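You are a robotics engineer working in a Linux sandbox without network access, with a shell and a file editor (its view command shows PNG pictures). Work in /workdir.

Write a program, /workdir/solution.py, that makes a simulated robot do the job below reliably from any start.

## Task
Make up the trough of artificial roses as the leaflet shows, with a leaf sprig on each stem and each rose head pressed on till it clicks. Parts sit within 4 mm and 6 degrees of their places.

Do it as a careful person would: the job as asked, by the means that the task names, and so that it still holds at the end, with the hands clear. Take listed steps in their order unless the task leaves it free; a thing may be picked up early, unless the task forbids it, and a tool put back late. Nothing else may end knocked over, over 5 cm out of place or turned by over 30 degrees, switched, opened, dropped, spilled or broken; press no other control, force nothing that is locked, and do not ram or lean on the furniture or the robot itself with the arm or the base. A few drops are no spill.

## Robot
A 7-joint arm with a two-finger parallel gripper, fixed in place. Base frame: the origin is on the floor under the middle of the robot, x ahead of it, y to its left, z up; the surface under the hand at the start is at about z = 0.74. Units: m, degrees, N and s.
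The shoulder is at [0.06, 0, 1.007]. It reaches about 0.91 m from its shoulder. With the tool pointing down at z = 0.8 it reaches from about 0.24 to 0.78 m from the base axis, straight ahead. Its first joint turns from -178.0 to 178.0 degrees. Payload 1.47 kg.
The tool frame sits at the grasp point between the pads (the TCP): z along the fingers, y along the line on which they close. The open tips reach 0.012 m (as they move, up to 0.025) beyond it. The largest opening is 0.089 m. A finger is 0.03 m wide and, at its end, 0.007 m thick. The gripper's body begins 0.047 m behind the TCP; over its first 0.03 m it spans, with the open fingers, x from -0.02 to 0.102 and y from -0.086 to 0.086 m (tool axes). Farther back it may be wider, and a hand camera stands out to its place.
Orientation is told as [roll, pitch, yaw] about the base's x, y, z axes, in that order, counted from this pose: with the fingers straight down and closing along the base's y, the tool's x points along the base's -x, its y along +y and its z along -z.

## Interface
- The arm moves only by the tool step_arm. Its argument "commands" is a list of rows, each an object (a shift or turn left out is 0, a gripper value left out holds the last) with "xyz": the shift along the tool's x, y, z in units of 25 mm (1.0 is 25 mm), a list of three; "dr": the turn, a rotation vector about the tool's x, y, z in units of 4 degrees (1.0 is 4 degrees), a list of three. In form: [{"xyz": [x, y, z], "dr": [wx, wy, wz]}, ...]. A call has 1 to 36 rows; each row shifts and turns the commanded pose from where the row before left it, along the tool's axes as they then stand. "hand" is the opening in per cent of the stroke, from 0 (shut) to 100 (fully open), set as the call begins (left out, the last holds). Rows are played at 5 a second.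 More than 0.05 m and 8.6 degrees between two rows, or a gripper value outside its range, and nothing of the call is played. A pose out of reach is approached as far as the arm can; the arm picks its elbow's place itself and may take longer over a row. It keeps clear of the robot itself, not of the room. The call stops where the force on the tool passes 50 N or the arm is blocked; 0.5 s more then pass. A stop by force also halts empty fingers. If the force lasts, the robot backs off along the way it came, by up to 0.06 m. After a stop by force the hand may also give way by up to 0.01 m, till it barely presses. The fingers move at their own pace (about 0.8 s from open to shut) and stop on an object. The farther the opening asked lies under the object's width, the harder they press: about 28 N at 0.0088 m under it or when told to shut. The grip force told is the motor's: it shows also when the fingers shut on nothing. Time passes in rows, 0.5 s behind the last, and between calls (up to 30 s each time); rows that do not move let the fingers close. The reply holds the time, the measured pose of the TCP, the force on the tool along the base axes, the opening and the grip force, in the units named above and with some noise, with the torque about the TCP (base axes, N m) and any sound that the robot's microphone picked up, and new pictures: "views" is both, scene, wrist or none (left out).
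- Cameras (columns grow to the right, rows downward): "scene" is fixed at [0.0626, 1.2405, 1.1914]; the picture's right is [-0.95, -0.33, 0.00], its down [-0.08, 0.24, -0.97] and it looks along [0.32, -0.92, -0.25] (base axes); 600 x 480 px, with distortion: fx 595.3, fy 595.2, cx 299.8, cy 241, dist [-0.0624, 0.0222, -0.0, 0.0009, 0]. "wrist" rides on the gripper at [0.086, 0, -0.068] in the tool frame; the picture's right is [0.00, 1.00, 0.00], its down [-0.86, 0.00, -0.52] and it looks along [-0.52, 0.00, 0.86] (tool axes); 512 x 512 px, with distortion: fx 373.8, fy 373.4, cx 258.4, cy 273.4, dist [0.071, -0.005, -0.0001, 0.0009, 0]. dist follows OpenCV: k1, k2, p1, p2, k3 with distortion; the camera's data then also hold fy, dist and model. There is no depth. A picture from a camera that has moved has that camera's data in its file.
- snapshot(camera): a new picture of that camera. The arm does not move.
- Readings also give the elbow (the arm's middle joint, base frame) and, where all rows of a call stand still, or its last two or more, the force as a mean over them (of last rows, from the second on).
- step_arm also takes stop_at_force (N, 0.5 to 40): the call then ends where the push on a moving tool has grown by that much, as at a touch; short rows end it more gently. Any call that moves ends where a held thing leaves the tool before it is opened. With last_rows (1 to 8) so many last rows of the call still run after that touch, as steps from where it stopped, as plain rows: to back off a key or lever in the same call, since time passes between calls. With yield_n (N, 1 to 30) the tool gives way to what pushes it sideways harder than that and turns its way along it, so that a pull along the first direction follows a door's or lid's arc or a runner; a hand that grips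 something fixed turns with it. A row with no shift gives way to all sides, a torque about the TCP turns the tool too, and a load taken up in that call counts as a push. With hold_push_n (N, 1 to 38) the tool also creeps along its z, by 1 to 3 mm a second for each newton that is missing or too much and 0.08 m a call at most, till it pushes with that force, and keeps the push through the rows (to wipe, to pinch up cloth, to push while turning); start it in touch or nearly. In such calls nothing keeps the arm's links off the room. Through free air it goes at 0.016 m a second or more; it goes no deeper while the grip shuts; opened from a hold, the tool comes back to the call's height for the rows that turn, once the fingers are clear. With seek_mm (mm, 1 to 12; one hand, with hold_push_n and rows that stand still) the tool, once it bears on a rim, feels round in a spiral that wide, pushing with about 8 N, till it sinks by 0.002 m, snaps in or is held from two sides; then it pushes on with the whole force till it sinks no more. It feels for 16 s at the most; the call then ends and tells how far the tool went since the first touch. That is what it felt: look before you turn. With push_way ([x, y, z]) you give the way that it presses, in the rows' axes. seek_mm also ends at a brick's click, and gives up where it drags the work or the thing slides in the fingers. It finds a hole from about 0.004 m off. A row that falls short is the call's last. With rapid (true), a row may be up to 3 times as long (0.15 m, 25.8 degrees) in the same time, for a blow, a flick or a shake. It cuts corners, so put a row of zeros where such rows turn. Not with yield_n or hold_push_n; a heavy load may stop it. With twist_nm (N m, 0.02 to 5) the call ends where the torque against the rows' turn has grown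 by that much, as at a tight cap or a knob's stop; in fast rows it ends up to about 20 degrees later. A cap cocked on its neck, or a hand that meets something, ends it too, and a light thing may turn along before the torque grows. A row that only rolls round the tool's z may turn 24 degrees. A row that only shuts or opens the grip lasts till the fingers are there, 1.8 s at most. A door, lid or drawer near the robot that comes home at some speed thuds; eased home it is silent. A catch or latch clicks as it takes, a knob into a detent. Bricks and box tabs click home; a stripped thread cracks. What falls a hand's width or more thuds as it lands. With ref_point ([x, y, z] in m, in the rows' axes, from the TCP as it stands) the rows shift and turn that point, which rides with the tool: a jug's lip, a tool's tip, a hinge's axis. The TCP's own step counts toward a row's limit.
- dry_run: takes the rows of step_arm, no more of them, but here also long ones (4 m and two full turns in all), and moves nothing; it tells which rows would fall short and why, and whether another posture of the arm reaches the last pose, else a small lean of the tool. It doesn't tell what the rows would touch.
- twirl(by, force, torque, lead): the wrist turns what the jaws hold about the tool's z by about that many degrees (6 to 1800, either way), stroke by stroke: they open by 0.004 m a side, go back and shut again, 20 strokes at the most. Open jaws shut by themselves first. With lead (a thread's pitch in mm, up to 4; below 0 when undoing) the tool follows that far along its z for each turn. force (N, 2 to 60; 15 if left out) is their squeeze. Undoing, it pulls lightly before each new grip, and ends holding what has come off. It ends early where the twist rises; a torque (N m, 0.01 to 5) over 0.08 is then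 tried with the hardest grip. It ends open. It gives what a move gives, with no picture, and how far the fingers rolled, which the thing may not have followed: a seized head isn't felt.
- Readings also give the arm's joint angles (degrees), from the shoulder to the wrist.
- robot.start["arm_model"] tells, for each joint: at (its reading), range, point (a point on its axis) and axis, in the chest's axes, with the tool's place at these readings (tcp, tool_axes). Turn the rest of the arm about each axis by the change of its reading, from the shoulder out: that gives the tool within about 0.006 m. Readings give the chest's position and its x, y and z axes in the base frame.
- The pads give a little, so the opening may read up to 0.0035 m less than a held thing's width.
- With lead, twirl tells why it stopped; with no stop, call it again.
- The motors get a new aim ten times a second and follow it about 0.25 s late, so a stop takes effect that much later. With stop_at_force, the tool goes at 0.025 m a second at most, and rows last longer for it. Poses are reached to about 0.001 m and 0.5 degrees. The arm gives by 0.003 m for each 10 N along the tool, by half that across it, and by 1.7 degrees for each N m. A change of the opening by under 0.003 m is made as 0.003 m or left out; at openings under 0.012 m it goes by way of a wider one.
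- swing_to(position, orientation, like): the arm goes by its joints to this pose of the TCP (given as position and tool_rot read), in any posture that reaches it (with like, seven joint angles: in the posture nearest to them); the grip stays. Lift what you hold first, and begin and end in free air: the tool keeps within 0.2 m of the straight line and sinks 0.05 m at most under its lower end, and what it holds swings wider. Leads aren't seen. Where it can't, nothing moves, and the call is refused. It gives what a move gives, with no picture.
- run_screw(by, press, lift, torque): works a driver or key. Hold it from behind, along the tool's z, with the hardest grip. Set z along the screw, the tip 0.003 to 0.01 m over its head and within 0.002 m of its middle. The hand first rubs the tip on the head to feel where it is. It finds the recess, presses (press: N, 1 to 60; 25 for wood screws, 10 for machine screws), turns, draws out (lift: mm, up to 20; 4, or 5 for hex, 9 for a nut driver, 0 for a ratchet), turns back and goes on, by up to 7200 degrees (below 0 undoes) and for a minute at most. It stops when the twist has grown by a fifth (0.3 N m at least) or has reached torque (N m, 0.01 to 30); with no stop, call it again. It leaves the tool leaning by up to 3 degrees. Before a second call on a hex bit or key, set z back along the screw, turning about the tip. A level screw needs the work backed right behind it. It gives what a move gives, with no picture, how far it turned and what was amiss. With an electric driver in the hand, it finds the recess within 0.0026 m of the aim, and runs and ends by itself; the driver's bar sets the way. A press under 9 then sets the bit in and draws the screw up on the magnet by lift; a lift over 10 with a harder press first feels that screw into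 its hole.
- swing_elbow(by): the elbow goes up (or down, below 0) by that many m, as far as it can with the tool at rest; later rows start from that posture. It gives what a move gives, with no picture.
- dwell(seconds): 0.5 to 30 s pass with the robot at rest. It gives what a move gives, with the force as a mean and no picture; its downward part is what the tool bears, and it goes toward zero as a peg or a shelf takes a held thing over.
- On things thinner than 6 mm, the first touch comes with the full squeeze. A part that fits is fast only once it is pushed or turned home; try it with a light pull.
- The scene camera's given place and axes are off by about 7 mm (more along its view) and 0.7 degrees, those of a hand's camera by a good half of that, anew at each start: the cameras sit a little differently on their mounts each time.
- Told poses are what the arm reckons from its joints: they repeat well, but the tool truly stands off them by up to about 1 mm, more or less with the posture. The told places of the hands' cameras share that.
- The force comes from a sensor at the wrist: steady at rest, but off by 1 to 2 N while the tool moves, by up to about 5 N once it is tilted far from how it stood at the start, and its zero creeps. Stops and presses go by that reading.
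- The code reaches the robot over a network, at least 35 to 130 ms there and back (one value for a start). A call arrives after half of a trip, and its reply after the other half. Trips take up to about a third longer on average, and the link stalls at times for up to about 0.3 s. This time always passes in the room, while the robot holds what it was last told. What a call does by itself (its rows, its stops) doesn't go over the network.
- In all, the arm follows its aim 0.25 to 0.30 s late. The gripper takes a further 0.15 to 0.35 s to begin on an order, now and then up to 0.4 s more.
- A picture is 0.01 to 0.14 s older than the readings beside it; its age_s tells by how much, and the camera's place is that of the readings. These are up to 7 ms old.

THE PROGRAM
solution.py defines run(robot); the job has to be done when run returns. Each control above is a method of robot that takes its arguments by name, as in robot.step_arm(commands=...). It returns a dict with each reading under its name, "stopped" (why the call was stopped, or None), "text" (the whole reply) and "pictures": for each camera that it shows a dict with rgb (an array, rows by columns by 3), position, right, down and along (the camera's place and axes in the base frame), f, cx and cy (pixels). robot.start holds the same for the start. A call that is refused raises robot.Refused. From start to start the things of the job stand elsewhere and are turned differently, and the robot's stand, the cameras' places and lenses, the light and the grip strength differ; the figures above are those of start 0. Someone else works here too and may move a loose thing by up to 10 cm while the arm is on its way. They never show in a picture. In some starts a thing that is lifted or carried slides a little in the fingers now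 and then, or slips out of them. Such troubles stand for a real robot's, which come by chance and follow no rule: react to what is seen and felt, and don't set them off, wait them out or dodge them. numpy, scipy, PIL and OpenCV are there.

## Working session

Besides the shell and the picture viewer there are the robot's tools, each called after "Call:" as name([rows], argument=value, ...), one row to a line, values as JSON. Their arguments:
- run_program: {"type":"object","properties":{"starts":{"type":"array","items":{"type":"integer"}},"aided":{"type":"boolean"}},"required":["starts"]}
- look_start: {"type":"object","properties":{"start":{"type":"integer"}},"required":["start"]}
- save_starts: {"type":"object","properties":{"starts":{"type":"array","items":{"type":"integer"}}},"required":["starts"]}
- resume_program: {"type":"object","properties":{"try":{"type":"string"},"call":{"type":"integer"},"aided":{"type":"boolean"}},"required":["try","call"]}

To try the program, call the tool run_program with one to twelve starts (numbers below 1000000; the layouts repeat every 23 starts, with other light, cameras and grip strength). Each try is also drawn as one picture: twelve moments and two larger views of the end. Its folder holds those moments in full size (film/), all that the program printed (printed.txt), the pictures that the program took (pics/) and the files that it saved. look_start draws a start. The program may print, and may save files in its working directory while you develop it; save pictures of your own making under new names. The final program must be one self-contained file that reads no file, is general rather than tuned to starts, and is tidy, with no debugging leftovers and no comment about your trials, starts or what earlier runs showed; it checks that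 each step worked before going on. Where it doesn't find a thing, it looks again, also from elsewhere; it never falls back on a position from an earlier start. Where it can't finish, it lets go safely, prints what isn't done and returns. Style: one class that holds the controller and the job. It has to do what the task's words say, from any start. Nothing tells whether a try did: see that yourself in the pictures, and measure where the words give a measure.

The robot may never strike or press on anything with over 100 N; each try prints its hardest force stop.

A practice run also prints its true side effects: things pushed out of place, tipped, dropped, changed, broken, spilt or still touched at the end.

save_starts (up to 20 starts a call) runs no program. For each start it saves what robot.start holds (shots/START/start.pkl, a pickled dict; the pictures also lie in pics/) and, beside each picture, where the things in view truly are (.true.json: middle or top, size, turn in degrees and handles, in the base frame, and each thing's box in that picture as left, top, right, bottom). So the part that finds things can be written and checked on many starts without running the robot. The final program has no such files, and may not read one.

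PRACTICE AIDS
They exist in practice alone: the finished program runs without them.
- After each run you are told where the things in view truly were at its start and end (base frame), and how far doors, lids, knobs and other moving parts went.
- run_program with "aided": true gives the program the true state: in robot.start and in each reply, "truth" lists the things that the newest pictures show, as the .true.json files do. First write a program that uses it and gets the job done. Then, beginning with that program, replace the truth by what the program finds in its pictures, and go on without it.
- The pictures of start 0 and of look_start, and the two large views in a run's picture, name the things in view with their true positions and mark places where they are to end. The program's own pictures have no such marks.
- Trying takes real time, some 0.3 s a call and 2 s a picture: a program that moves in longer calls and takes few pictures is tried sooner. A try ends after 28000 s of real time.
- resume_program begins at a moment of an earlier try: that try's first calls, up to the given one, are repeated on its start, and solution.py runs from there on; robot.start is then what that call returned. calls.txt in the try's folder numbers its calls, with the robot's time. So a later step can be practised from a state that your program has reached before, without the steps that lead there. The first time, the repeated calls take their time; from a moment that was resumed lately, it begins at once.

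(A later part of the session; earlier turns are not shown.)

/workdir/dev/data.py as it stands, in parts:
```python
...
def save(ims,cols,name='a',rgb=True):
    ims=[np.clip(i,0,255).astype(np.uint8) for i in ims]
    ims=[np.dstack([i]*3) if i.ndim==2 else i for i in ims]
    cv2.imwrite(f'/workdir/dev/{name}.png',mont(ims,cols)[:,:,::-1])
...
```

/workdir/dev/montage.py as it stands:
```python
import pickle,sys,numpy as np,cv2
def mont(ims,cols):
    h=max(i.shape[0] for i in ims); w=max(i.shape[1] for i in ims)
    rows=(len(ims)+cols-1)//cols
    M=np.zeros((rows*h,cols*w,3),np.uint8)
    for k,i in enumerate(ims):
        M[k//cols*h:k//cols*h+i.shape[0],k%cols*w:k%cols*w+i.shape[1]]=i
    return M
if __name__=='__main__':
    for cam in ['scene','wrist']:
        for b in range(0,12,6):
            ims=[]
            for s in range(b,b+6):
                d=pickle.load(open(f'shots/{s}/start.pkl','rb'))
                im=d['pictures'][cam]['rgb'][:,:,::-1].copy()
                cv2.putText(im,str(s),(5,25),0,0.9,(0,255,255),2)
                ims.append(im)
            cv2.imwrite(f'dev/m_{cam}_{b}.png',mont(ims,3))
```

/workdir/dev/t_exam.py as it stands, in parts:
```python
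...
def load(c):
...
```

Call:
run_program(starts=[23,24,25,26,27,28,29,31])

```text
start 23: the program ran to its end; ended at 943 s after 832 calls; force stops 0; side effects: none; picture: runs/020_start23/film.png
truly, at the start (base frame, m): white flower trough middle [0.558, 0.047, 0.777], turned -88.0 degrees; short stem middle [0.479, 0.288, 0.814], turned -87.0 degrees; leaf sprig middle [0.473, -0.054, 0.75], turned -87.0 degrees; medium stem middle [0.539, 0.291, 0.826], turned -87.0 degrees; leaf sprig middle [0.383, -0.044, 0.75], turned -45.0 degrees; long stem middle [0.66, 0.298, 0.839], turned -87.0 degrees; leaf sprig middle [0.361, -0.127, 0.75], turned 16.0 degrees; medium stem middle [0.599, 0.295, 0.826], turned -87.0 degrees; leaf sprig middle [0.395, -0.253, 0.75], turned -142.0 degrees; short stem middle [0.418, 0.285, 0.813], turned -87.0 degrees; leaf sprig middle [0.662, 0.028, 0.75], turned 151.0 degrees; white rose head middle [0.379, 0.088, 0.762], turned 45.0 degrees; pink rose head middle [0.344, 0.17, 0.762], turned -109.0 degrees; purple rose head middle [0.699, 0.395, 0.762], turned -5.0 degrees; pink rose head middle [0.473, 0.166, 0.762], turned -176.0 degrees; white rose head middle [0.335, 0.394, 0.762], turned 80.0 degrees
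truly, at the end (base frame, m): white flower trough middle [0.558, 0.047, 0.777], turned -88.0 degrees; short stem middle [0.562, -0.093, 0.841], turned -129.0 degrees; leaf sprig middle [0.558, 0.048, 0.911], turned 1.0 degrees; medium stem middle [0.56, -0.023, 0.854], turned -114.0 degrees; leaf sprig middle [0.562, -0.093, 0.861], turned 1.0 degrees; long stem middle [0.558, 0.047, 0.866], turned -99.0 degrees; leaf sprig middle [0.56, -0.023, 0.886], turned 2.0 degrees; medium stem middle [0.556, 0.117, 0.854], turned -99.0 degrees; leaf sprig middle [0.554, 0.186, 0.861], turned 1.0 degrees; short stem middle [0.554, 0.187, 0.841], turned -97.0 degrees; leaf sprig middle [0.556, 0.116, 0.886], turned -179.0 degrees; white rose head middle [0.554, 0.187, 0.919], turned 47.0 degrees; pink rose head middle [0.56, -0.023, 0.944], turned -136.0 degrees; purple rose head middle [0.558, 0.048, 0.969], turned -34.0 degrees; pink rose head middle [0.556, 0.117, 0.944], turned 126.0 degrees; white rose head middle [0.562, -0.093, 0.919], turned 7.0 degrees
the trough is made up

start 24: the program ran to its end; ended at 5969 s after 4922 calls; force stops 0; side effects: rose head3 on the floor; picture: runs/020_start24/film.png
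truly, at the start (base frame, m): white flower trough middle [0.356, 0.382, 0.777], turned -152.0 degrees; short stem middle [0.085, 0.558, 0.814], turned -45.0 degrees; leaf sprig middle [0.402, 0.15, 0.754], turned 144.0 degrees; medium stem middle [0.128, 0.6, 0.826], turned -45.0 degrees; leaf sprig middle [0.414, 0.229, 0.764], turned -45.0 degrees; long stem middle [0.214, 0.685, 0.839], turned -45.0 degrees; leaf sprig middle [0.479, 0.24, 0.756], turned -36.0 degrees; medium stem middle [0.171, 0.643, 0.826], turned -45.0 degrees; leaf sprig middle [0.359, 0.105, 0.75], turned -47.0 degrees; short stem middle [0.041, 0.515, 0.813], turned -45.0 degrees; leaf sprig middle [0.515, 0.33, 0.764], turned 161.0 degrees; white rose head middle [-0.059, 0.514, 0.762], turned -66.0 degrees; pink rose head middle [0.161, 0.487, 0.762], turned -85.0 degrees; purple rose head middle [0.1, 0.402, 0.762], turned -136.0 degrees; pink rose head middle [0.229, 0.788, 0.762], turned -71.0 degrees; white rose head middle [0.258, 0.644, 0.762], turned -141.0 degrees
truly, at the end (base frame, m): white flower trough middle [0.356, 0.382, 0.777], turned -152.0 degrees; short stem middle [0.479, 0.448, 0.841], turned -92.0 degrees; leaf sprig middle [0.479, 0.447, 0.861], turned 120.0 degrees; medium stem middle [0.294, 0.35, 0.854], turned -77.0 degrees; leaf sprig middle [0.414, 0.229, 0.764], turned -45.0 degrees; long stem middle [0.277, 0.521, 0.745], turned 142.0 degrees; leaf sprig middle [0.294, 0.349, 0.886], turned -62.0 degrees; medium stem middle [0.417, 0.415, 0.854], turned -77.0 degrees; leaf sprig middle [0.417, 0.414, 0.886], turned -62.0 degrees; short stem middle [0.133, 0.136, 0.051], turned -150.0 degrees; leaf sprig middle [0.515, 0.33, 0.764], turned 161.0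 degrees; white rose head middle [0.479, 0.448, 0.919], turned -127.0 degrees; pink rose head middle [0.418, 0.415, 0.944], turned -132.0 degrees; purple rose head middle [0.1, 0.402, 0.762], turned -136.0 degrees; white rose head middle [0.295, 0.571, 0.762], turned -169.0 degrees; leaf peg board middle [0.457, 0.271, 0.752], turned -45.0 degrees
setback: the short stem slipped out of the fingers
setback: the trough is no longer where it was
setback: the trough is no longer where it was
setback: stopped in row 7: the arm was blocked (arm near the robot's body); the commanded pose is now the measured one
setback: the trough is no longer where it was
setback: the trough is no longer where it was
setback: the trough is no longer where it was
setback: the trough is no longer where it was
setback: the long stem is not to be seen at its place
setback: there is no free place on the table
setback: there is no free place on the table
setback: there is no free place on the table
setback: there is no free place on the table
setback: there is no free place on the table
setback: there is no free place on the table
setback: the pink head did not stay as it was set down
setback: no pink head is in sight
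setback: no pink head is in sight
setback: no pink head is in sight
setback: no pink head is in sight
setback: no pink head is in sight
setback: no pink head is in sight
setback: there is no free place on the table
setback: the trough is no longer where it was
setback: the trough is no longer where it was
setback: the trough is no longer where it was
setback: the trough is no longer where it was
setback: the trough is no longer where it was
setback: the trough is no longer where it was
setback: the short stem did not stay as it was set down
setback: there is no free place on the table
setback: there is no free place on the table
setback: there is no free place on the table
setback: there is no free place on the table
setback: there is no free place on the table
setback: there is no free place on the table
setback: there is no free place on the table
setback: no pink head is in sight
setback: no pink head is in sight
setback: no pink head is in sight
setback: no pink head is in sight
setback: no pink head is in sight
setback: no pink head is in sight
setback: no pink head is in sight
not done: the short stem at socket 5
not done: the long stem at socket 3
not done: the leaf sprig at socket 5
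not done: the leaf sprig at socket 3
not done: the white head at socket 5
not done: the pink head at socket 4
not done: the purple head at socket 3

start 25: the program ran to its end; ended at 992 s after 867 calls; force stops 0; side effects: none; picture: runs/020_start25/film.png
truly, at the start (base frame, m): white flower trough middle [0.546, 0.351, 0.777], turned -57.0 degrees; short stem middle [0.298, 0.416, 0.814], turned -45.0 degrees; leaf sprig middle [0.43, 0.191, 0.75], turned -44.0 degrees; medium stem middle [0.34, 0.459, 0.826], turned -45.0 degrees; leaf sprig middle [0.61, 0.07, 0.764], turned -51.0 degrees; long stem middle [0.426, 0.544, 0.839], turned -45.0 degrees; leaf sprig middle [0.699, 0.077, 0.752], turned -86.0 degrees; medium stem middle [0.383, 0.501, 0.826], turned -45.0 degrees; leaf sprig middle [0.541, 0.078, 0.754], turned -55.0 degrees; short stem middle [0.253, 0.373, 0.813], turned -45.0 degrees; leaf sprig middle [0.572, -0.026, 0.75], turned -108.0 degrees; white rose head middle [0.313, 0.337, 0.762], turned -11.0 degrees; pink rose head middle [0.171, 0.411, 0.776], turned -3.0 degrees; purple rose head middle [0.212, 0.454, 0.776], turned 37.0 degrees; pink rose head middle [0.387, 0.654, 0.762], turned 156.0 degrees; white rose head middle [0.44, 0.663, 0.762], turned 41.0 degrees
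truly, at the end (base frame, m): white flower trough middle [0.546, 0.351, 0.777], turned -57.0 degrees; short stem middle [0.622, 0.233, 0.841], turned -88.0 degrees; leaf sprig middle [0.47, 0.468, 0.861], turned 34.0 degrees; medium stem middle [0.584, 0.292, 0.854], turned -73.0 degrees; leaf sprig middle [0.508, 0.409, 0.886], turned 34.0 degrees; long stem middle [0.546, 0.351, 0.866], turned -71.0 degrees; leaf sprig middle [0.546, 0.351, 0.911], turned 34.0 degrees; medium stem middle [0.508, 0.409, 0.854], turned -58.0 degrees; leaf sprig middle [0.583, 0.292, 0.886], turned -148.0 degrees; short stem middle [0.471, 0.468, 0.841], turned -57.0 degrees; leaf sprig middle [0.621, 0.233, 0.861], turned -148.0 degrees; white rose head middle [0.622, 0.233, 0.919], turned -38.0 degrees; pink rose head middle [0.584, 0.292, 0.944], turned -40.0 degrees; purple rose head middle [0.546, 0.35, 0.969], turned -5.0 degrees; pink rose head middle [0.508, 0.409, 0.944], turned -101.0 degrees; white rose head middle [0.471, 0.468, 0.919], turned 29.0 degrees
setback: the pink head did not stay as it was set down
the trough is made up

start 26: the program ran to its end; ended at 2387 s after 1953 calls; force stops 0; side effects: none; picture: runs/020_start26/film.png
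truly, at the start (base frame, m): white flower trough middle [0.5, 0.182, 0.777], turned 150.0 degrees; short stem middle [0.372, 0.35, 0.814], turned -44.0 degrees; leaf sprig middle [0.625, 0.001, 0.754], turned 27.0 degrees; medium stem middle [0.414, 0.393, 0.826], turned -44.0 degrees; leaf sprig middle [0.821, 0.008, 0.75], turned -2.0 degrees; long stem middle [0.497, 0.48, 0.839], turned -44.0 degrees; leaf sprig middle [0.751, 0.145, 0.763], turned 124.0 degrees; medium stem middle [0.455, 0.437, 0.826], turned -44.0 degrees; leaf sprig middle [0.728, 0.287, 0.75], turned 145.0 degrees; short stem middle [0.329, 0.306, 0.813], turned -44.0 degrees; leaf sprig middle [0.643, 0.22, 0.75], turned 136.0 degrees; white rose head middle [0.574, 0.283, 0.762], turned 106.0 degrees; pink rose head middle [0.202, 0.346, 0.762], turned 175.0 degrees; purple rose head middle [0.414, 0.501, 0.776], turned 62.0 degrees; pink rose head middle [0.621, 0.383, 0.762], turned -11.0 degrees; white rose head middle [0.493, 0.585, 0.762], turned -3.0 degrees
truly, at the end (base frame, m): white flower trough middle [0.5, 0.182, 0.777], turned 150.0 degrees; short stem middle [0.379, 0.252, 0.841], turned -74.0 degrees; leaf sprig middle [0.502, 0.18, 0.911], turned 59.0 degrees; medium stem middle [0.44, 0.217, 0.854], turned -59.0 degrees; leaf sprig middle [0.622, 0.111, 0.861], turned 60.0 degrees; long stem middle [0.501, 0.181, 0.867], turned -65.0 degrees; leaf sprig middle [0.561, 0.146, 0.886], turned -122.0 degrees; medium stem middle [0.561, 0.147, 0.854], turned -73.0 degrees; leaf sprig middle [0.379, 0.253, 0.861], turned 58.0 degrees; short stem middle [0.621, 0.111, 0.841], turned -89.0 degrees; leaf sprig middle [0.44, 0.216, 0.886], turned 59.0 degrees; white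 rose head middle [0.38, 0.252, 0.919], turned 90.0 degrees; pink rose head middle [0.44, 0.217, 0.944], turned 144.0 degrees; purple rose head middle [0.503, 0.18, 0.969], turned 31.0 degrees; pink rose head middle [0.561, 0.146, 0.944], turned -27.0 degrees; white rose head middle [0.621, 0.111, 0.919], turned -78.0 degrees
setback: the short stem has moved away from the fingers
setback: the short stem has moved away from the fingers
setback: the short stem has moved away from the fingers
setback: the short stem has moved away from the fingers
setback: the short stem has moved away from the fingers
setback: the short stem has moved away from the fingers
setback: the short stem has moved away from the fingers
setback: the short stem has moved away from the fingers
setback: the short stem has moved away from the fingers
setback: the short stem has moved away from the fingers
setback: the short stem has moved away from the fingers
setback: the short stem has moved away from the fingers
setback: the short stem has moved away from the fingers
setback: the short stem has moved away from the fingers
the trough is made up

start 27: the program ran to its end; ended at 803 s after 741 calls; force stops 0; side effects: none; picture: runs/020_start27/film.png
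truly, at the start (base frame, m): white flower trough middle [0.565, 0.137, 0.777], turned -89.0 degrees; short stem middle [0.535, 0.379, 0.814], turned -99.0 degrees; leaf sprig middle [0.376, -0.065, 0.75], turned 16.0 degrees; medium stem middle [0.595, 0.369, 0.826], turned -99.0 degrees; leaf sprig middle [0.453, -0.031, 0.752], turned -77.0 degrees; long stem middle [0.713, 0.349, 0.839], turned -99.0 degrees; leaf sprig middle [0.655, 0.004, 0.75], turned 115.0 degrees; medium stem middle [0.654, 0.359, 0.826], turned -99.0 degrees; leaf sprig middle [0.643, -0.097, 0.764], turned -32.0 degrees; short stem middle [0.475, 0.39, 0.813], turned -99.0 degrees; leaf sprig middle [0.442, 0.102, 0.75], turned 94.0 degrees; white rose head middle [0.723, 0.46, 0.762], turned 122.0 degrees; pink rose head middle [0.359, 0.509, 0.762], turned 55.0 degrees; purple rose head middle [0.505, 0.476, 0.776], turned -163.0 degrees; pink rose head middle [0.67, 0.209, 0.762], turned 148.0 degrees; white rose head middle [0.38, 0.2, 0.762], turned -59.0 degrees
truly, at the end (base frame, m): white flower trough middle [0.566, 0.137, 0.777], turned -89.0 degrees; short stem middle [0.568, -0.003, 0.841], turned -145.0 degrees; leaf sprig middle [0.568, -0.003, 0.861], turned 2.0 degrees; medium stem middle [0.564, 0.207, 0.854], turned -115.0 degrees; leaf sprig middle [0.567, 0.066, 0.886], turned 3.0 degrees; long stem middle [0.565, 0.137, 0.866], turned -114.0 degrees; leaf sprig middle [0.564, 0.276, 0.861], turned -178.0 degrees; medium stem middle [0.567, 0.067, 0.854], turned -143.0 degrees; leaf sprig middle [0.566, 0.136, 0.911], turned 2.0 degrees; short stem middle [0.564, 0.277, 0.841], turned -111.0 degrees; leaf sprig middle [0.564, 0.207, 0.886], turned 1.0 degrees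; white rose head middle [0.568, -0.003, 0.919], turned 93.0 degrees; pink rose head middle [0.564, 0.207, 0.944], turned 14.0 degrees; purple rose head middle [0.565, 0.137, 0.969], turned 169.0 degrees; pink rose head middle [0.567, 0.067, 0.944], turned 121.0 degrees; white rose head middle [0.564, 0.277, 0.919], turned -59.0 degrees
the trough is made up

start 28: the program ran to its end; ended at 864 s after 773 calls; force stops 0; side effects: none; picture: runs/020_start28/film.png
truly, at the start (base frame, m): white flower trough middle [0.33, 0.408, 0.777], turned -45.0 degrees; short stem middle [0.145, 0.527, 0.814], turned -43.0 degrees; leaf sprig middle [0.269, 0.313, 0.75], turned 116.0 degrees; medium stem middle [0.186, 0.571, 0.826], turned -43.0 degrees; leaf sprig middle [0.36, 0.206, 0.75], turned 12.0 degrees; long stem middle [0.269, 0.658, 0.839], turned -43.0 degrees; leaf sprig middle [0.506, 0.327, 0.753], turned -42.0 degrees; medium stem middle [0.227, 0.615, 0.826], turned -43.0 degrees; leaf sprig middle [0.444, 0.501, 0.75], turned -50.0 degrees; short stem middle [0.102, 0.482, 0.813], turned -43.0 degrees; leaf sprig middle [0.378, 0.093, 0.75], turned 113.0 degrees; white rose head middle [0.347, 0.609, 0.762], turned -134.0 degrees; pink rose head middle [0.133, 0.417, 0.762], turned -153.0 degrees; purple rose head middle [0.054, 0.566, 0.776], turned -115.0 degrees; pink rose head middle [0.181, 0.734, 0.762], turned -127.0 degrees; white rose head middle [0.12, 0.632, 0.776], turned 112.0 degrees
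truly, at the end (base frame, m): white flower trough middle [0.33, 0.408, 0.777], turned -45.0 degrees; short stem middle [0.232, 0.507, 0.841], turned -58.0 degrees; leaf sprig middle [0.429, 0.309, 0.861], turned 45.0 degrees; medium stem middle [0.281, 0.458, 0.854], turned -58.0 degrees; leaf sprig middle [0.232, 0.507, 0.861], turned 45.0 degrees; long stem middle [0.33, 0.409, 0.866], turned -44.0 degrees; leaf sprig middle [0.33, 0.408, 0.911], turned 44.0 degrees; medium stem middle [0.379, 0.359, 0.854], turned -72.0 degrees; leaf sprig middle [0.379, 0.358, 0.886], turned -134.0 degrees; short stem middle [0.429, 0.309, 0.841], turned -88.0 degrees; leaf sprig middle [0.281, 0.457, 0.886], turned -135.0 degrees; white rose head middle [0.232, 0.507, 0.919], turned -134.0 degrees; pink rose head middle [0.281, 0.458, 0.944], turned -167.0 degrees; purple rose head middle [0.33, 0.408, 0.969], turned -147.0 degrees; pink rose head middle [0.38, 0.359, 0.944], turned -156.0 degrees; white rose head middle [0.429, 0.309, 0.919], turned 68.0 degrees
the trough is made up

start 29: the program ran to its end; ended at 2065 s after 1633 calls; force stops 0; side effects: none; picture: runs/020_start29/film.png
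truly, at the start (base frame, m): white flower trough middle [0.271, 0.379, 0.777], turned 96.0 degrees; short stem middle [0.162, 0.57, 0.814], turned -45.0 degrees; leaf sprig middle [0.363, 0.087, 0.751], turned -80.0 degrees; medium stem middle [0.205, 0.613, 0.826], turned -45.0 degrees; leaf sprig middle [0.521, 0.153, 0.75], turned 32.0 degrees; long stem middle [0.291, 0.697, 0.839], turned -45.0 degrees; leaf sprig middle [0.505, 0.433, 0.75], turned 155.0 degrees; medium stem middle [0.248, 0.655, 0.826], turned -45.0 degrees; leaf sprig middle [0.524, 0.276, 0.764], turned 165.0 degrees; short stem middle [0.117, 0.528, 0.813], turned -45.0 degrees; leaf sprig middle [0.569, 0.347, 0.75], turned 143.0 degrees; white rose head middle [0.2, 0.718, 0.776], turned -43.0 degrees; pink rose head middle [0.013, 0.572, 0.762], turned -62.0 degrees; purple rose head middle [0.119, 0.63, 0.776], turned 37.0 degrees; pink rose head middle [0.27, 0.801, 0.756], turned -50.0 degrees; white rose head middle [0.16, 0.674, 0.776], turned 117.0 degrees
truly, at the end (base frame, m): white flower trough middle [0.271, 0.379, 0.777], turned 96.0 degrees; short stem middle [0.257, 0.518, 0.841], turned -55.0 degrees; leaf sprig middle [0.279, 0.309, 0.886], turned 5.0 degrees; medium stem middle [0.265, 0.448, 0.854], turned -56.0 degrees; leaf sprig middle [0.286, 0.239, 0.861], turned 6.0 degrees; long stem middle [0.272, 0.379, 0.866], turned -55.0 degrees; leaf sprig middle [0.257, 0.517, 0.861], turned -174.0 degrees; medium stem middle [0.278, 0.309, 0.854], turned -93.0 degrees; leaf sprig middle [0.272, 0.379, 0.911], turned -174.0 degrees; short stem middle [0.286, 0.239, 0.841], turned -84.0 degrees; leaf sprig middle [0.266, 0.448, 0.886], turned -172.0 degrees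; white rose head middle [0.286, 0.239, 0.919], turned -126.0 degrees; pink rose head middle [0.267, 0.447, 0.944], turned -87.0 degrees; purple rose head middle [0.272, 0.379, 0.969], turned 14.0 degrees; pink rose head middle [0.278, 0.309, 0.944], turned -70.0 degrees; white rose head middle [0.257, 0.518, 0.919], turned 108.0 degrees
setback: the leaf sprig has moved away from the fingers
setback: the pink head is not on its stem
setback: the pink head is not to be seen at its place
setback: something is in the fingers' way to the pink head
setback: the pink head is not on its stem
setback: the pink head did not stay as it was set down
setback: the pink head has moved away from the fingers
setback: the pink head did not stay as it was set down
setback: there is no clear way
setback: the pink head did not stay as it was set down
the trough is made up

start 31: the program ran to its end; ended at 990 s after 868 calls; force stops 0; side effects: none; picture: runs/020_start31/film.png
truly, at the start (base frame, m): white flower trough middle [0.295, 0.332, 0.777], turned -38.0 degrees; short stem middle [0.191, 0.522, 0.814], turned -45.0 degrees; leaf sprig middle [0.437, 0.376, 0.75], turned -83.0 degrees; medium stem middle [0.234, 0.565, 0.826], turned -45.0 degrees; leaf sprig middle [0.504, 0.462, 0.75], turned -102.0 degrees; long stem middle [0.32, 0.65, 0.839], turned -45.0 degrees; leaf sprig middle [0.495, 0.273, 0.751], turned 149.0 degrees; medium stem middle [0.277, 0.607, 0.826], turned -45.0 degrees; leaf sprig middle [0.566, 0.353, 0.75], turned 57.0 degrees; short stem middle [0.147, 0.479, 0.813], turned -45.0 degrees; leaf sprig middle [0.677, 0.33, 0.75], turned 53.0 degrees; white rose head middle [0.395, 0.495, 0.762], turned 96.0 degrees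; pink rose head middle [0.036, 0.478, 0.762], turned -68.0 degrees; purple rose head middle [0.36, 0.602, 0.762], turned -154.0 degrees; pink rose head middle [0.315, 0.539, 0.762], turned -131.0 degrees; white rose head middle [0.443, 0.555, 0.762], turned 121.0 degrees
truly, at the end (base frame, m): white flower trough middle [0.295, 0.332, 0.777], turned -37.0 degrees; short stem middle [0.184, 0.417, 0.841], turned -53.0 degrees; leaf sprig middle [0.294, 0.332, 0.911], turned -128.0 degrees; medium stem middle [0.24, 0.374, 0.854], turned -52.0 degrees; leaf sprig middle [0.184, 0.417, 0.861], turned -128.0 degrees; long stem middle [0.295, 0.332, 0.866], turned -52.0 degrees; leaf sprig middle [0.406, 0.246, 0.861], turned -128.0 degrees; medium stem middle [0.351, 0.289, 0.854], turned -68.0 degrees; leaf sprig middle [0.24, 0.374, 0.886], turned 53.0 degrees; short stem middle [0.406, 0.246, 0.841], turned -83.0 degrees; leaf sprig middle [0.35, 0.289, 0.886], turned 54.0 degrees; white rose head middle [0.406, 0.246, 0.919], turned -12.0 degrees; pink rose head middle [0.24, 0.374, 0.944], turned -91.0 degrees; purple rose head middle [0.295, 0.332, 0.969], turned -160.0 degrees; pink rose head middle [0.351, 0.289, 0.944], turned -154.0 degrees; white rose head middle [0.184, 0.417, 0.919], turned 143.0 degrees
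setback: the white head has moved away from the fingers
setback: there is no clear way
the trough is made up
```

```bash
cd /workdir; ls runs/020_start24 | head; grep -n -i "left the tool\|slip" runs/020_start24/calls.txt | head; head -c 1500 runs/020_start24/calls.txt
```

```text
calls.txt
film
film.png
pics
printed.txt
solution.py
1 1.2 s step_arm
2 2.7 s step_arm
3 2.9 s snapshot
4 4.9 s swing_to
5 7.0 s swing_to
6 7.1 s snapshot
7 8.4 s step_arm
8 8.5 s snapshot
9 10.7 s step_arm
10 10.8 s snapshot
11 12.2 s step_arm
12 12.4 s snapshot
13 14.3 s swing_to
14 15.5 s swing_to
15 16.8 s swing_to
16 17.0 s snapshot
17 18.7 s step_arm
18 18.8 s snapshot
19 20.5 s step_arm
20 20.6 s snapshot
21 22.3 s step_arm
22 22.5 s snapshot
23 24.5 s step_arm
24 24.7 s snapshot
25 26.4 s step_arm
26 26.6 s snapshot
27 28.3 s step_arm
28 28.4 s snapshot
29 30.1 s step_arm
30 30.3 s snapshot
31 32.0 s step_arm
32 32.1 s snapshot
33 34.1 s step_arm
34 34.3 s snapshot
35 35.9 s step_arm
36 36.0 s snapshot
37 37.5 s step_arm
38 37.7 s snapshot
39 39.2 s step_arm
40 39.3 s snapshot
41 40.8 s step_arm
42 41.0 s snapshot
43 42.4 s step_arm
44 42.6 s snapshot
45 44.1 s step_arm
46 44.2 s snapshot
47 45.7 s step_arm
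48 45.8 s snapshot
49 47.3 s step_arm
50 47.5 s snapshot
51 48.9 s step_arm
52 49.1 s snapshot
53 50.4 s step_arm
54 50.5 s snapshot
55 52.0 s step_arm
56 52.1 s snapshot
57 53.4 s step_arm
58 53.5 s snapshot
59 54.8 s step_arm
60 55.0 s snapshot
61 56.2 s step_arm
62 56.4 s snapshot
63 57.7 s step_arm
64 57.8 s snapshot
65 59.3 s step_arm
66 59.5 s snapshot
67 61.5 s step_arm
68 61.7 s snapshot
69 64.1 s swing_to
70 66.5 s swing_to
71 66.6 s snapshot
72 68.7 s swing_to
73 68.8 s snapshot
74 71.0 s swing_to
75 71.1 s snapshot
76 73.2 s swing_to
77 73.4 s snapshot
78 75.5 s swing_to
79 75.6 s snapshot
80 77.7 s swing_
```

View /workdir/runs/020_start24/film.png

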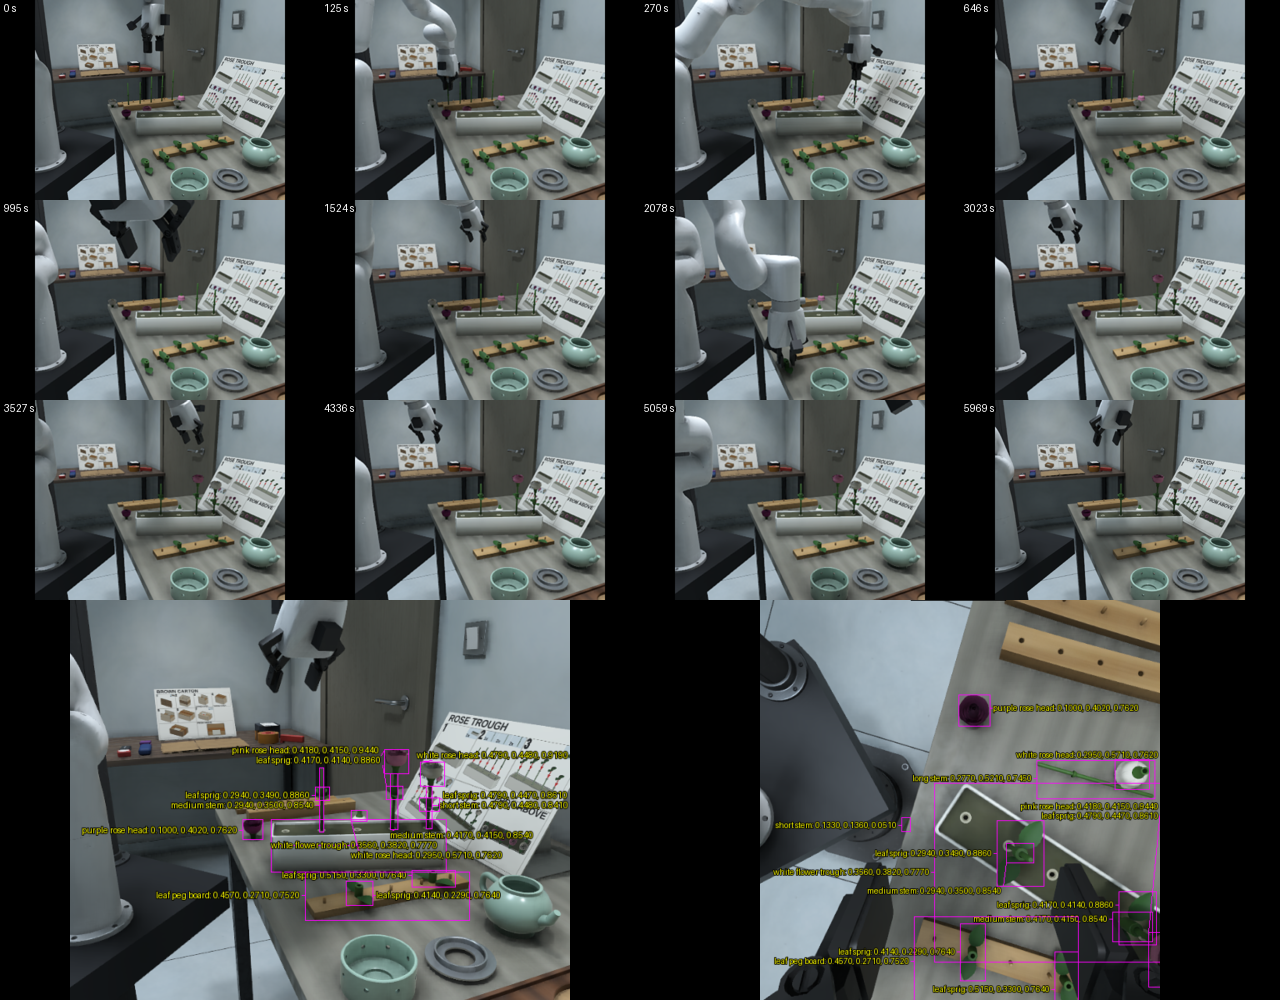

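```bash
cd /workdir/dev; cat data.py | head -40; cat > tl.py <<'E'
"""timeline of non-survey wrist pictures of a run: groups"""
import sys,json,glob,os,numpy as np
run=sys.argv[1]; a,b=(int(sys.argv[2]),int(sys.argv[3])) if len(sys.argv)>2 else (0,99999)
P=[]
for f in glob.glob(f'/workdir/runs/{run}/pics/*_wrist.json'):
    n=int(os.path.basename(f).split('_')[0]); d=json.load(open(f))
    if a<=n<=b: P.append((n,np.array(d['position']),np.array(d['along'])))
P.sort(key=lambda p:p[0]); G=[]
for n,p,al in P:
    s=abs(p[2]-1.2)<.012 and al[2]<-.99
    if G and G[-1][0]==s and (s or np.linalg.norm(p-G[-1][3])<.12): G[-1][2]=n; G[-1][4]+=1
    else: G.append([s,n,n,p,1,al])
print(' '.join(f'S{g[1]}-{g[2]}' if g[0] else f'[{g[1]}-{g[2]}:{g[3][0]:.2f},{g[3][1]:.2f},{g[3][2]:.2f}]' for g in G))
E
cat > cs.py <<'E'
"""contact sheet: cs.py run cols size n n n | a-b"""
import sys,glob,os,cv2,numpy as np
from data import save
run=sys.argv[1]; cols=int(sys.argv[2]); size=int(sys.argv[3]); F={int(os.path.basename(f).split('_')[0]):f for f in glob.glob(f'/workdir/runs/{run}/pics/*_wrist.png')}
N=[]
for t in sys.argv[4:]:
    a,b=(t.split('-')*2)[:2] if '-' in t else (t,t); N+=[n for n in sorted(F) if int(a)<=n<=int(b)]
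ims=[]
for n in N:
    im=cv2.resize(cv2.imread(F[n])[:,:,::-1],(size,size),interpolation=cv2.INTER_AREA).copy(); cv2.putText(im,str(n),(3,14),0,.5,(255,255,0),1); ims.append(im)
save(ims,cols)
E
python tl.py 020_start24 0 1500
```

```text
import pickle,glob,numpy as np,cv2,importlib,sys
from types import SimpleNamespace as Bag
import rose
from rose import *
from montage import mont
def survey(s):
    f=glob.glob(f'/workdir/runs/0[01][089]_start{s}/survey.pkl')[0]
    d=pickle.load(open(f,'rb'))
    j=RoseTrough(Bag(start=d['start']))
    V=[Bag(**v) for v in d['views']]
    T=getattr(V[-1],'truth',d['truth'])
    return j,V,T
def save(ims,cols,name='a',rgb=True):
    ims=[np.clip(i,0,255).astype(np.uint8) for i in ims]
    ims=[np.dstack([i]*3) if i.ndim==2 else i for i in ims]
    cv2.imwrite(f'/workdir/dev/{name}.png',mont(ims,cols)[:,:,::-1])
def overlay(j,v,part,zoom=None,size=300,half=None,reach=.0012):
    c=j.pixels(v,middle(part)); sc=v.lens[0,0]/np.linalg.norm(middle(part)-v.frame[:3,3])
    half=half or {'stem':.07,'sprig':.05,'head':.035}[part.kind]; z=size/(2*half*sc)
    M=np.array([[z,0,size/2-z*c[0]],[0,z,size/2-z*c[1]]])
    im=cv2.warpAffine(v.rgb*j.balance,M,(size,size),flags=cv2.INTER_CUBIC); im=(255*np.clip(im/max(60,np.percentile(im,99)),0,1)**.7).astype(np.uint8)
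    e=j.edges(v,part,reach)
    if e:
        for p,w,o in zip(j.pixels(v,e.points),e.worth,e.offset):
            q=(M@[*p,1]*16).astype(int); cv2.circle(im,tuple(map(int,q)),14,(255,255,0) if w>.5 and abs(o)<1+.0007*e.scale else (255,0,0),-1,cv2.LINE_AA,4)
    return im
def ready(s):
    j,V,T=survey(s); j.set_balance(V)
    for v in V: j.develop(v)
    j.trough=j.find_trough(V); j.calibrate(V); return j,V,T
[0-0:0.17,0.36,1.13] S6-78 [81-84:0.37,0.32,1.15] [86-89:0.46,0.44,1.15] [91-93:0.31,0.46,1.15] [98-112:0.04,0.60,1.00] S121-206 [212-225:0.09,0.65,1.00] [228-251:0.54,0.51,1.03] [256-269:0.21,0.54,0.89] [273-273:0.17,0.38,0.87] S277-289 [292-292:0.17,0.38,0.88] S298-327 [330-330:0.18,0.38,0.88] S334-346 [349-349:0.18,0.38,0.88] S354-366 [369-369:0.18,0.38,0.87] S373-385 [388-388:0.17,0.38,0.88] [392-403:0.35,0.57,0.86] S409-544 [551-563:0.20,0.73,1.02] [565-587:0.48,0.47,1.05] [591-603:0.16,0.68,1.02] [605-627:0.36,0.41,1.05] [631-643:0.24,0.74,1.06] [646-666:0.39,0.44,1.09] S671-1500
```

```bash
cd /workdir/dev; python cs.py 020_start24 6 256 112 256-273 292 388-403 551 565 567 569 571 631 643 646-666; ls ../runs/020_start24/pics | wc -l
```

```text
4532
```

View /workdir/dev/a.png

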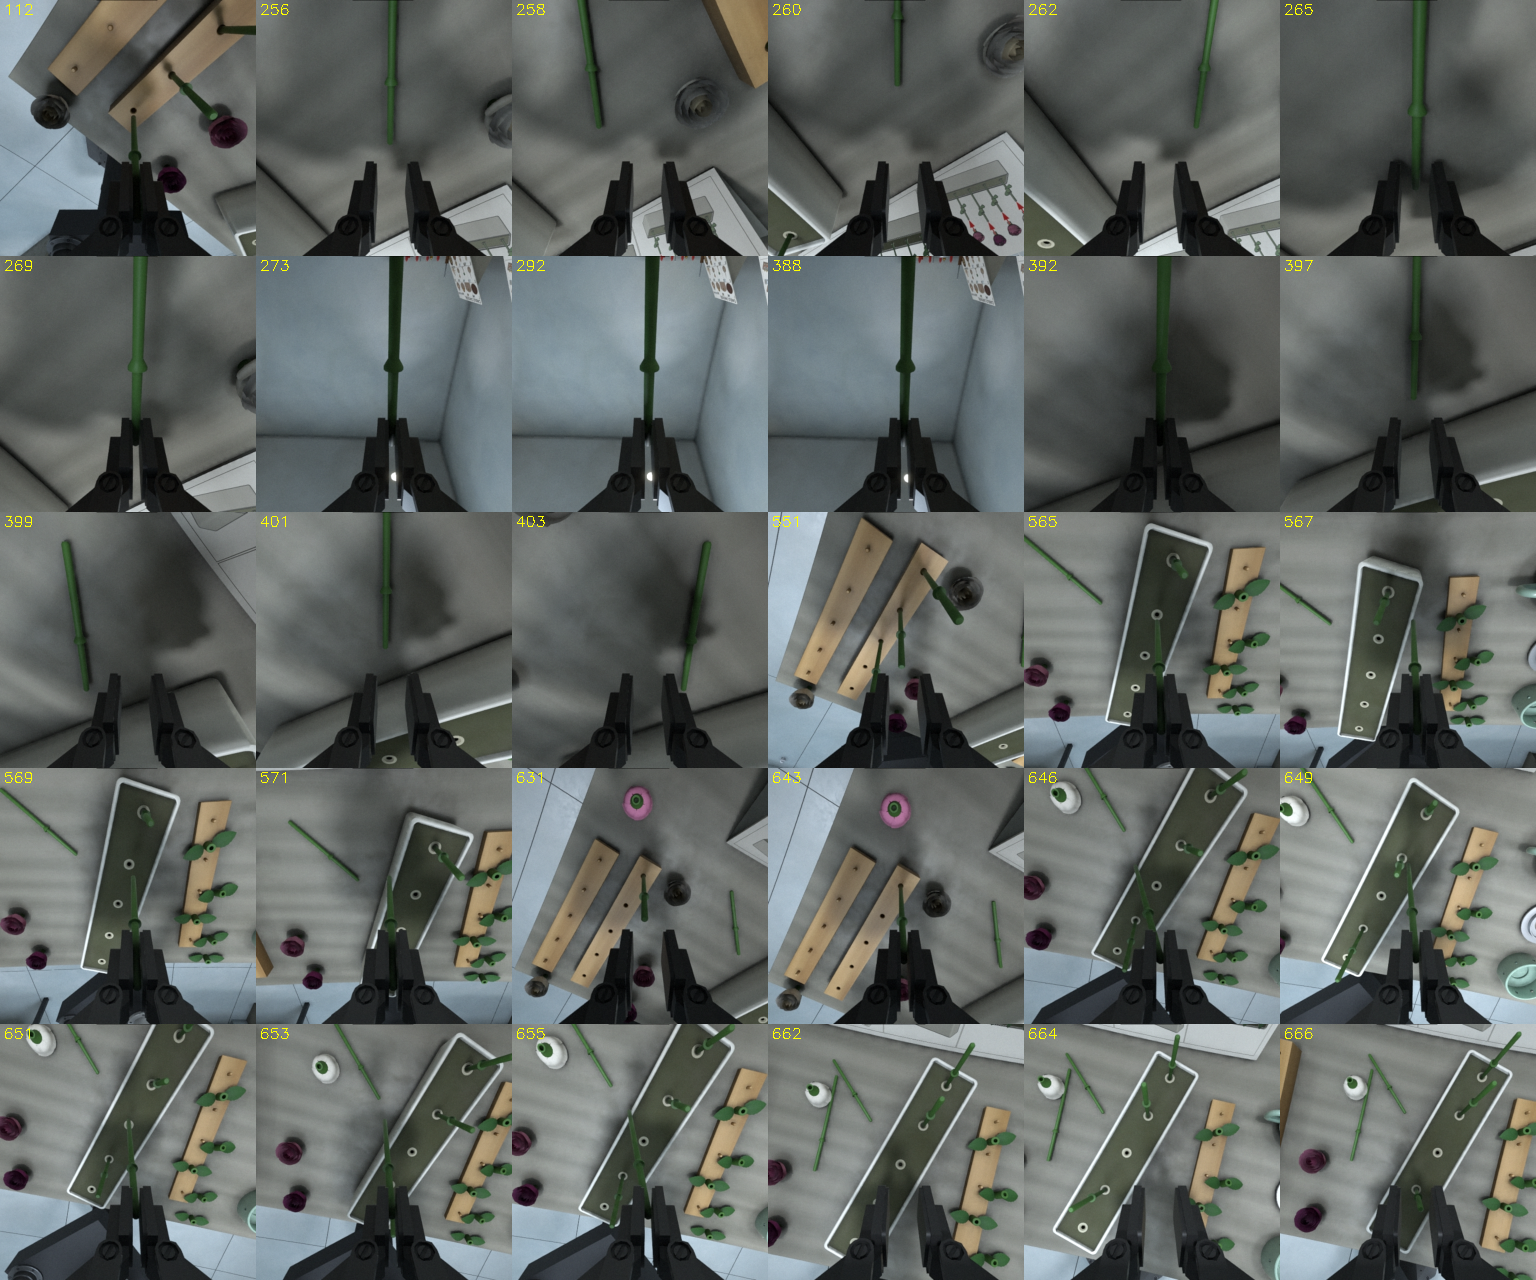

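```bash
cd /workdir/dev; python cs.py 020_start24 3 512 640 643 646 649 655 662; sed -n 640,663p ../runs/020_start24/calls.txt | tr '\n' ';'
```

```text
640 848.5 s snapshot;641 849.9 s step_arm;642 850.1 s snapshot;643 851.6 s step_arm;644 851.7 s snapshot;645 853.2 s step_arm;646 853.4 s snapshot;647 854.9 s step_arm;648 855.0 s snapshot;649 856.5 s step_arm;650 856.6 s snapshot;651 858.1 s step_arm;652 858.3 s snapshot;653 859.8 s step_arm;654 859.9 s snapshot;655 861.4 s step_arm;656 861.5 s snapshot;657 862.8 s step_arm;658 862.9 s snapshot;659 864.2 s step_arm;660 864.3 s snapshot;661 865.6 s step_arm;662 865.8 s snapshot;663 867.1 s step_arm;
```

View /workdir/dev/a.png

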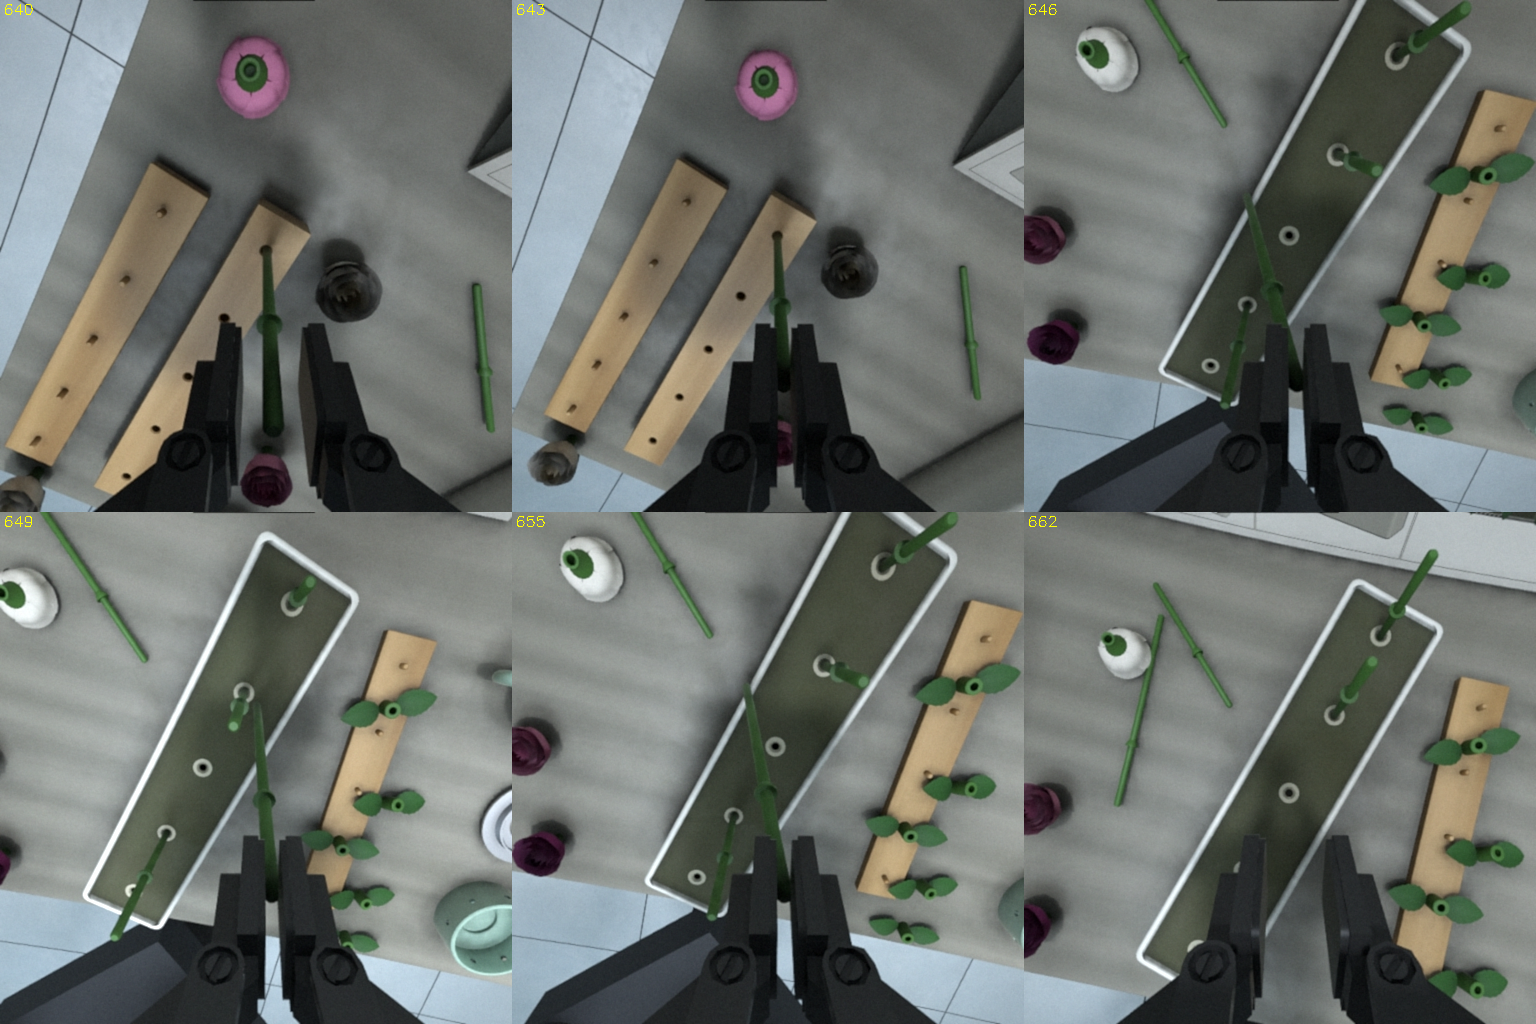

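```bash
cd /workdir/dev
python tl.py 020_start26 0 500; python tl.py 020_start26 1300 2000; python tl.py 020_start29 400; python tl.py 020_start31 400;  python tl.py 020_start25 500
```

```text
[0-0:0.31,0.02,1.18] S6-73 [77-79:0.49,0.13,1.15] [82-84:0.63,0.19,1.15] [86-89:0.51,0.28,1.15] [94-105:0.44,0.41,1.00] S114-199 [205-215:0.44,0.41,1.00] S223-278 [283-292:0.44,0.41,1.00] S301-382 [388-397:0.44,0.41,1.00] S405-458 [463-472:0.44,0.41,1.00] S480-499
S1301-1337 [1342-1354:0.48,0.46,1.02] [1357-1377:0.52,0.26,1.05] [1380-1392:0.52,0.50,1.02] [1394-1415:0.64,0.17,1.05] [1419-1431:0.57,0.54,1.05] [1433-1452:0.58,0.20,1.08] [1455-1467:0.62,0.30,0.90] [1470-1492:0.51,0.26,1.06] [1496-1508:0.77,0.16,0.94] [1510-1535:0.58,0.23,1.06] [1539-1551:0.67,0.03,0.92] [1554-1575:0.55,0.26,1.08] [1580-1593:0.25,0.42,0.91] [1597-1628:0.51,0.26,1.07] [1632-1643:0.70,0.34,0.91] [1645-1677:0.62,0.08,1.07] [1681-1694:0.48,0.56,0.93] [1697-1729:0.58,0.20,1.09] S1731-1742 [1746-1758:0.44,0.41,1.00] [1761-1781:0.46,0.27,1.03] [1784-1796:0.37,0.38,1.00] [1800-1821:0.71,0.13,1.03] [1824-1834:0.80,0.30,0.91] [1838-1859:0.40,0.18,1.04] [1864-1877:0.85,0.03,0.93] [1880-1901:0.62,0.17,1.07] [1905-1918:0.67,0.33,0.90] [1921-1951:0.48,0.28,1.03] [1955-1969:0.49,0.65,0.93] [1972-2000:0.69,0.13,1.06]Traceback (most recent call last):
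  File "/workdir/dev/tl.py", line 3, in <module>
    run=sys.argv[1]; a,b=(int(sys.argv[2]),int(sys.argv[3])) if len(sys.argv)>2 else (0,99999)
                                               ~~~~~~~~^^^
IndexError: list index out of range
Traceback (most recent call last):
  File "/workdir/dev/tl.py", line 3, in <module>
    run=sys.argv[1]; a,b=(int(sys.argv[2]),int(sys.argv[3])) if len(sys.argv)>2 else (0,99999)
                                               ~~~~~~~~^^^
IndexError: list index out of range
Traceback (most recent call last):
  File "/workdir/dev/tl.py", line 3, in <module>
    run=sys.argv[1]; a,b=(int(sys.argv[2]),int(sys.argv[3])) if len(sys.argv)>2 else (0,99999)
                                               ~~~~~~~~^^^
IndexError: list index out of range
```

```bash
cd /workdir/dev; python tl.py 020_start29 300 9999; echo;  python tl.py 020_start31 400 9999; echo; python tl.py 020_start25 500 9999; python cs.py 020_start26 4 384 94 96 105 215 292 397 1746 1755
```

```text
[300-305:0.29,0.41,1.10] [309-322:0.59,0.44,0.91] [325-347:0.33,0.57,1.04] [351-361:0.56,0.23,0.91] S367-440 [445-457:0.60,0.26,0.91] [459-480:0.36,0.29,1.04] [484-488:0.45,0.03,0.90] [493-505:0.58,0.44,0.91] [508-530:0.20,0.53,1.06] [535-548:0.42,-0.02,0.88] [552-574:0.35,0.36,1.05] [578-590:0.57,0.35,0.92] [593-614:0.29,0.46,1.09] [618-631:0.20,0.75,0.93] [634-672:0.31,0.59,1.04] [675-689:0.22,0.78,0.94] [692-714:0.36,0.23,1.06] [719-732:0.01,0.66,0.92] [736-769:0.30,0.53,1.08] [773-787:0.27,0.80,0.93] [792-792:0.17,0.32,1.06] [794-794:0.11,0.29,0.96] [797-826:0.17,0.33,1.07] [828-830:0.07,0.34,0.98] [833-853:0.18,0.32,1.07] S859-870 [874-899:0.39,0.32,1.06] S903-950 [955-971:0.49,0.21,0.89] S979-1050 [1054-1077:0.49,0.19,0.89] [1080-1106:0.35,0.34,1.08] S1109-1119 [1121-1184:0.23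,0.37,1.08] [1192-1202:-0.04,0.48,0.89] S1208-1255 [1259-1264:0.02,0.41,0.92] S1273-1344 [1352-1361:0.03,0.41,0.92] [1364-1374:0.09,0.49,0.83] S1380-1427 [1431-1444:0.16,0.70,0.93] [1448-1479:0.34,0.43,1.09] S1481-1493 [1497-1535:0.11,0.39,0.93] S1539-1550 [1552-1560:0.41,0.43,0.83] S1564-1634 [1639-1652:0.46,0.29,0.93] [1656-1686:0.24,0.42,1.04] S1688-1699

[400-420:0.31,0.43,1.08] [424-435:0.76,0.32,0.90] [438-460:0.44,0.28,1.06] [463-475:0.52,0.36,0.91] [479-500:0.35,0.26,1.09] [505-514:0.37,0.58,0.91] S521-593 [599-612:0.50,0.61,0.92] [615-646:0.22,0.49,1.05] [649-672:0.36,0.54,0.90] [675-704:0.44,0.17,0.89] S710-757 [760-773:0.04,0.56,0.91] [777-808:0.27,0.45,1.07] [811-824:0.36,0.61,0.91] [826-858:0.42,0.34,1.07] [862-873:0.44,0.58,0.92] [876-908:0.37,0.30,1.10] S911-921

[500-517:0.55,0.33,1.15] [520-534:0.37,0.40,0.91] [538-573:0.70,0.26,1.04] [577-591:0.46,0.69,0.94] [594-629:0.52,0.50,1.07] [633-646:0.19,0.50,0.93] [650-684:0.66,0.34,1.07] [689-702:0.32,0.64,0.91] [707-718:0.51,0.05,0.83] S722-801 [806-817:0.47,0.30,0.83] [820-852:0.52,0.43,1.11] [856-869:0.26,0.53,0.93] [874-908:0.63,0.38,1.09] S910-920
```

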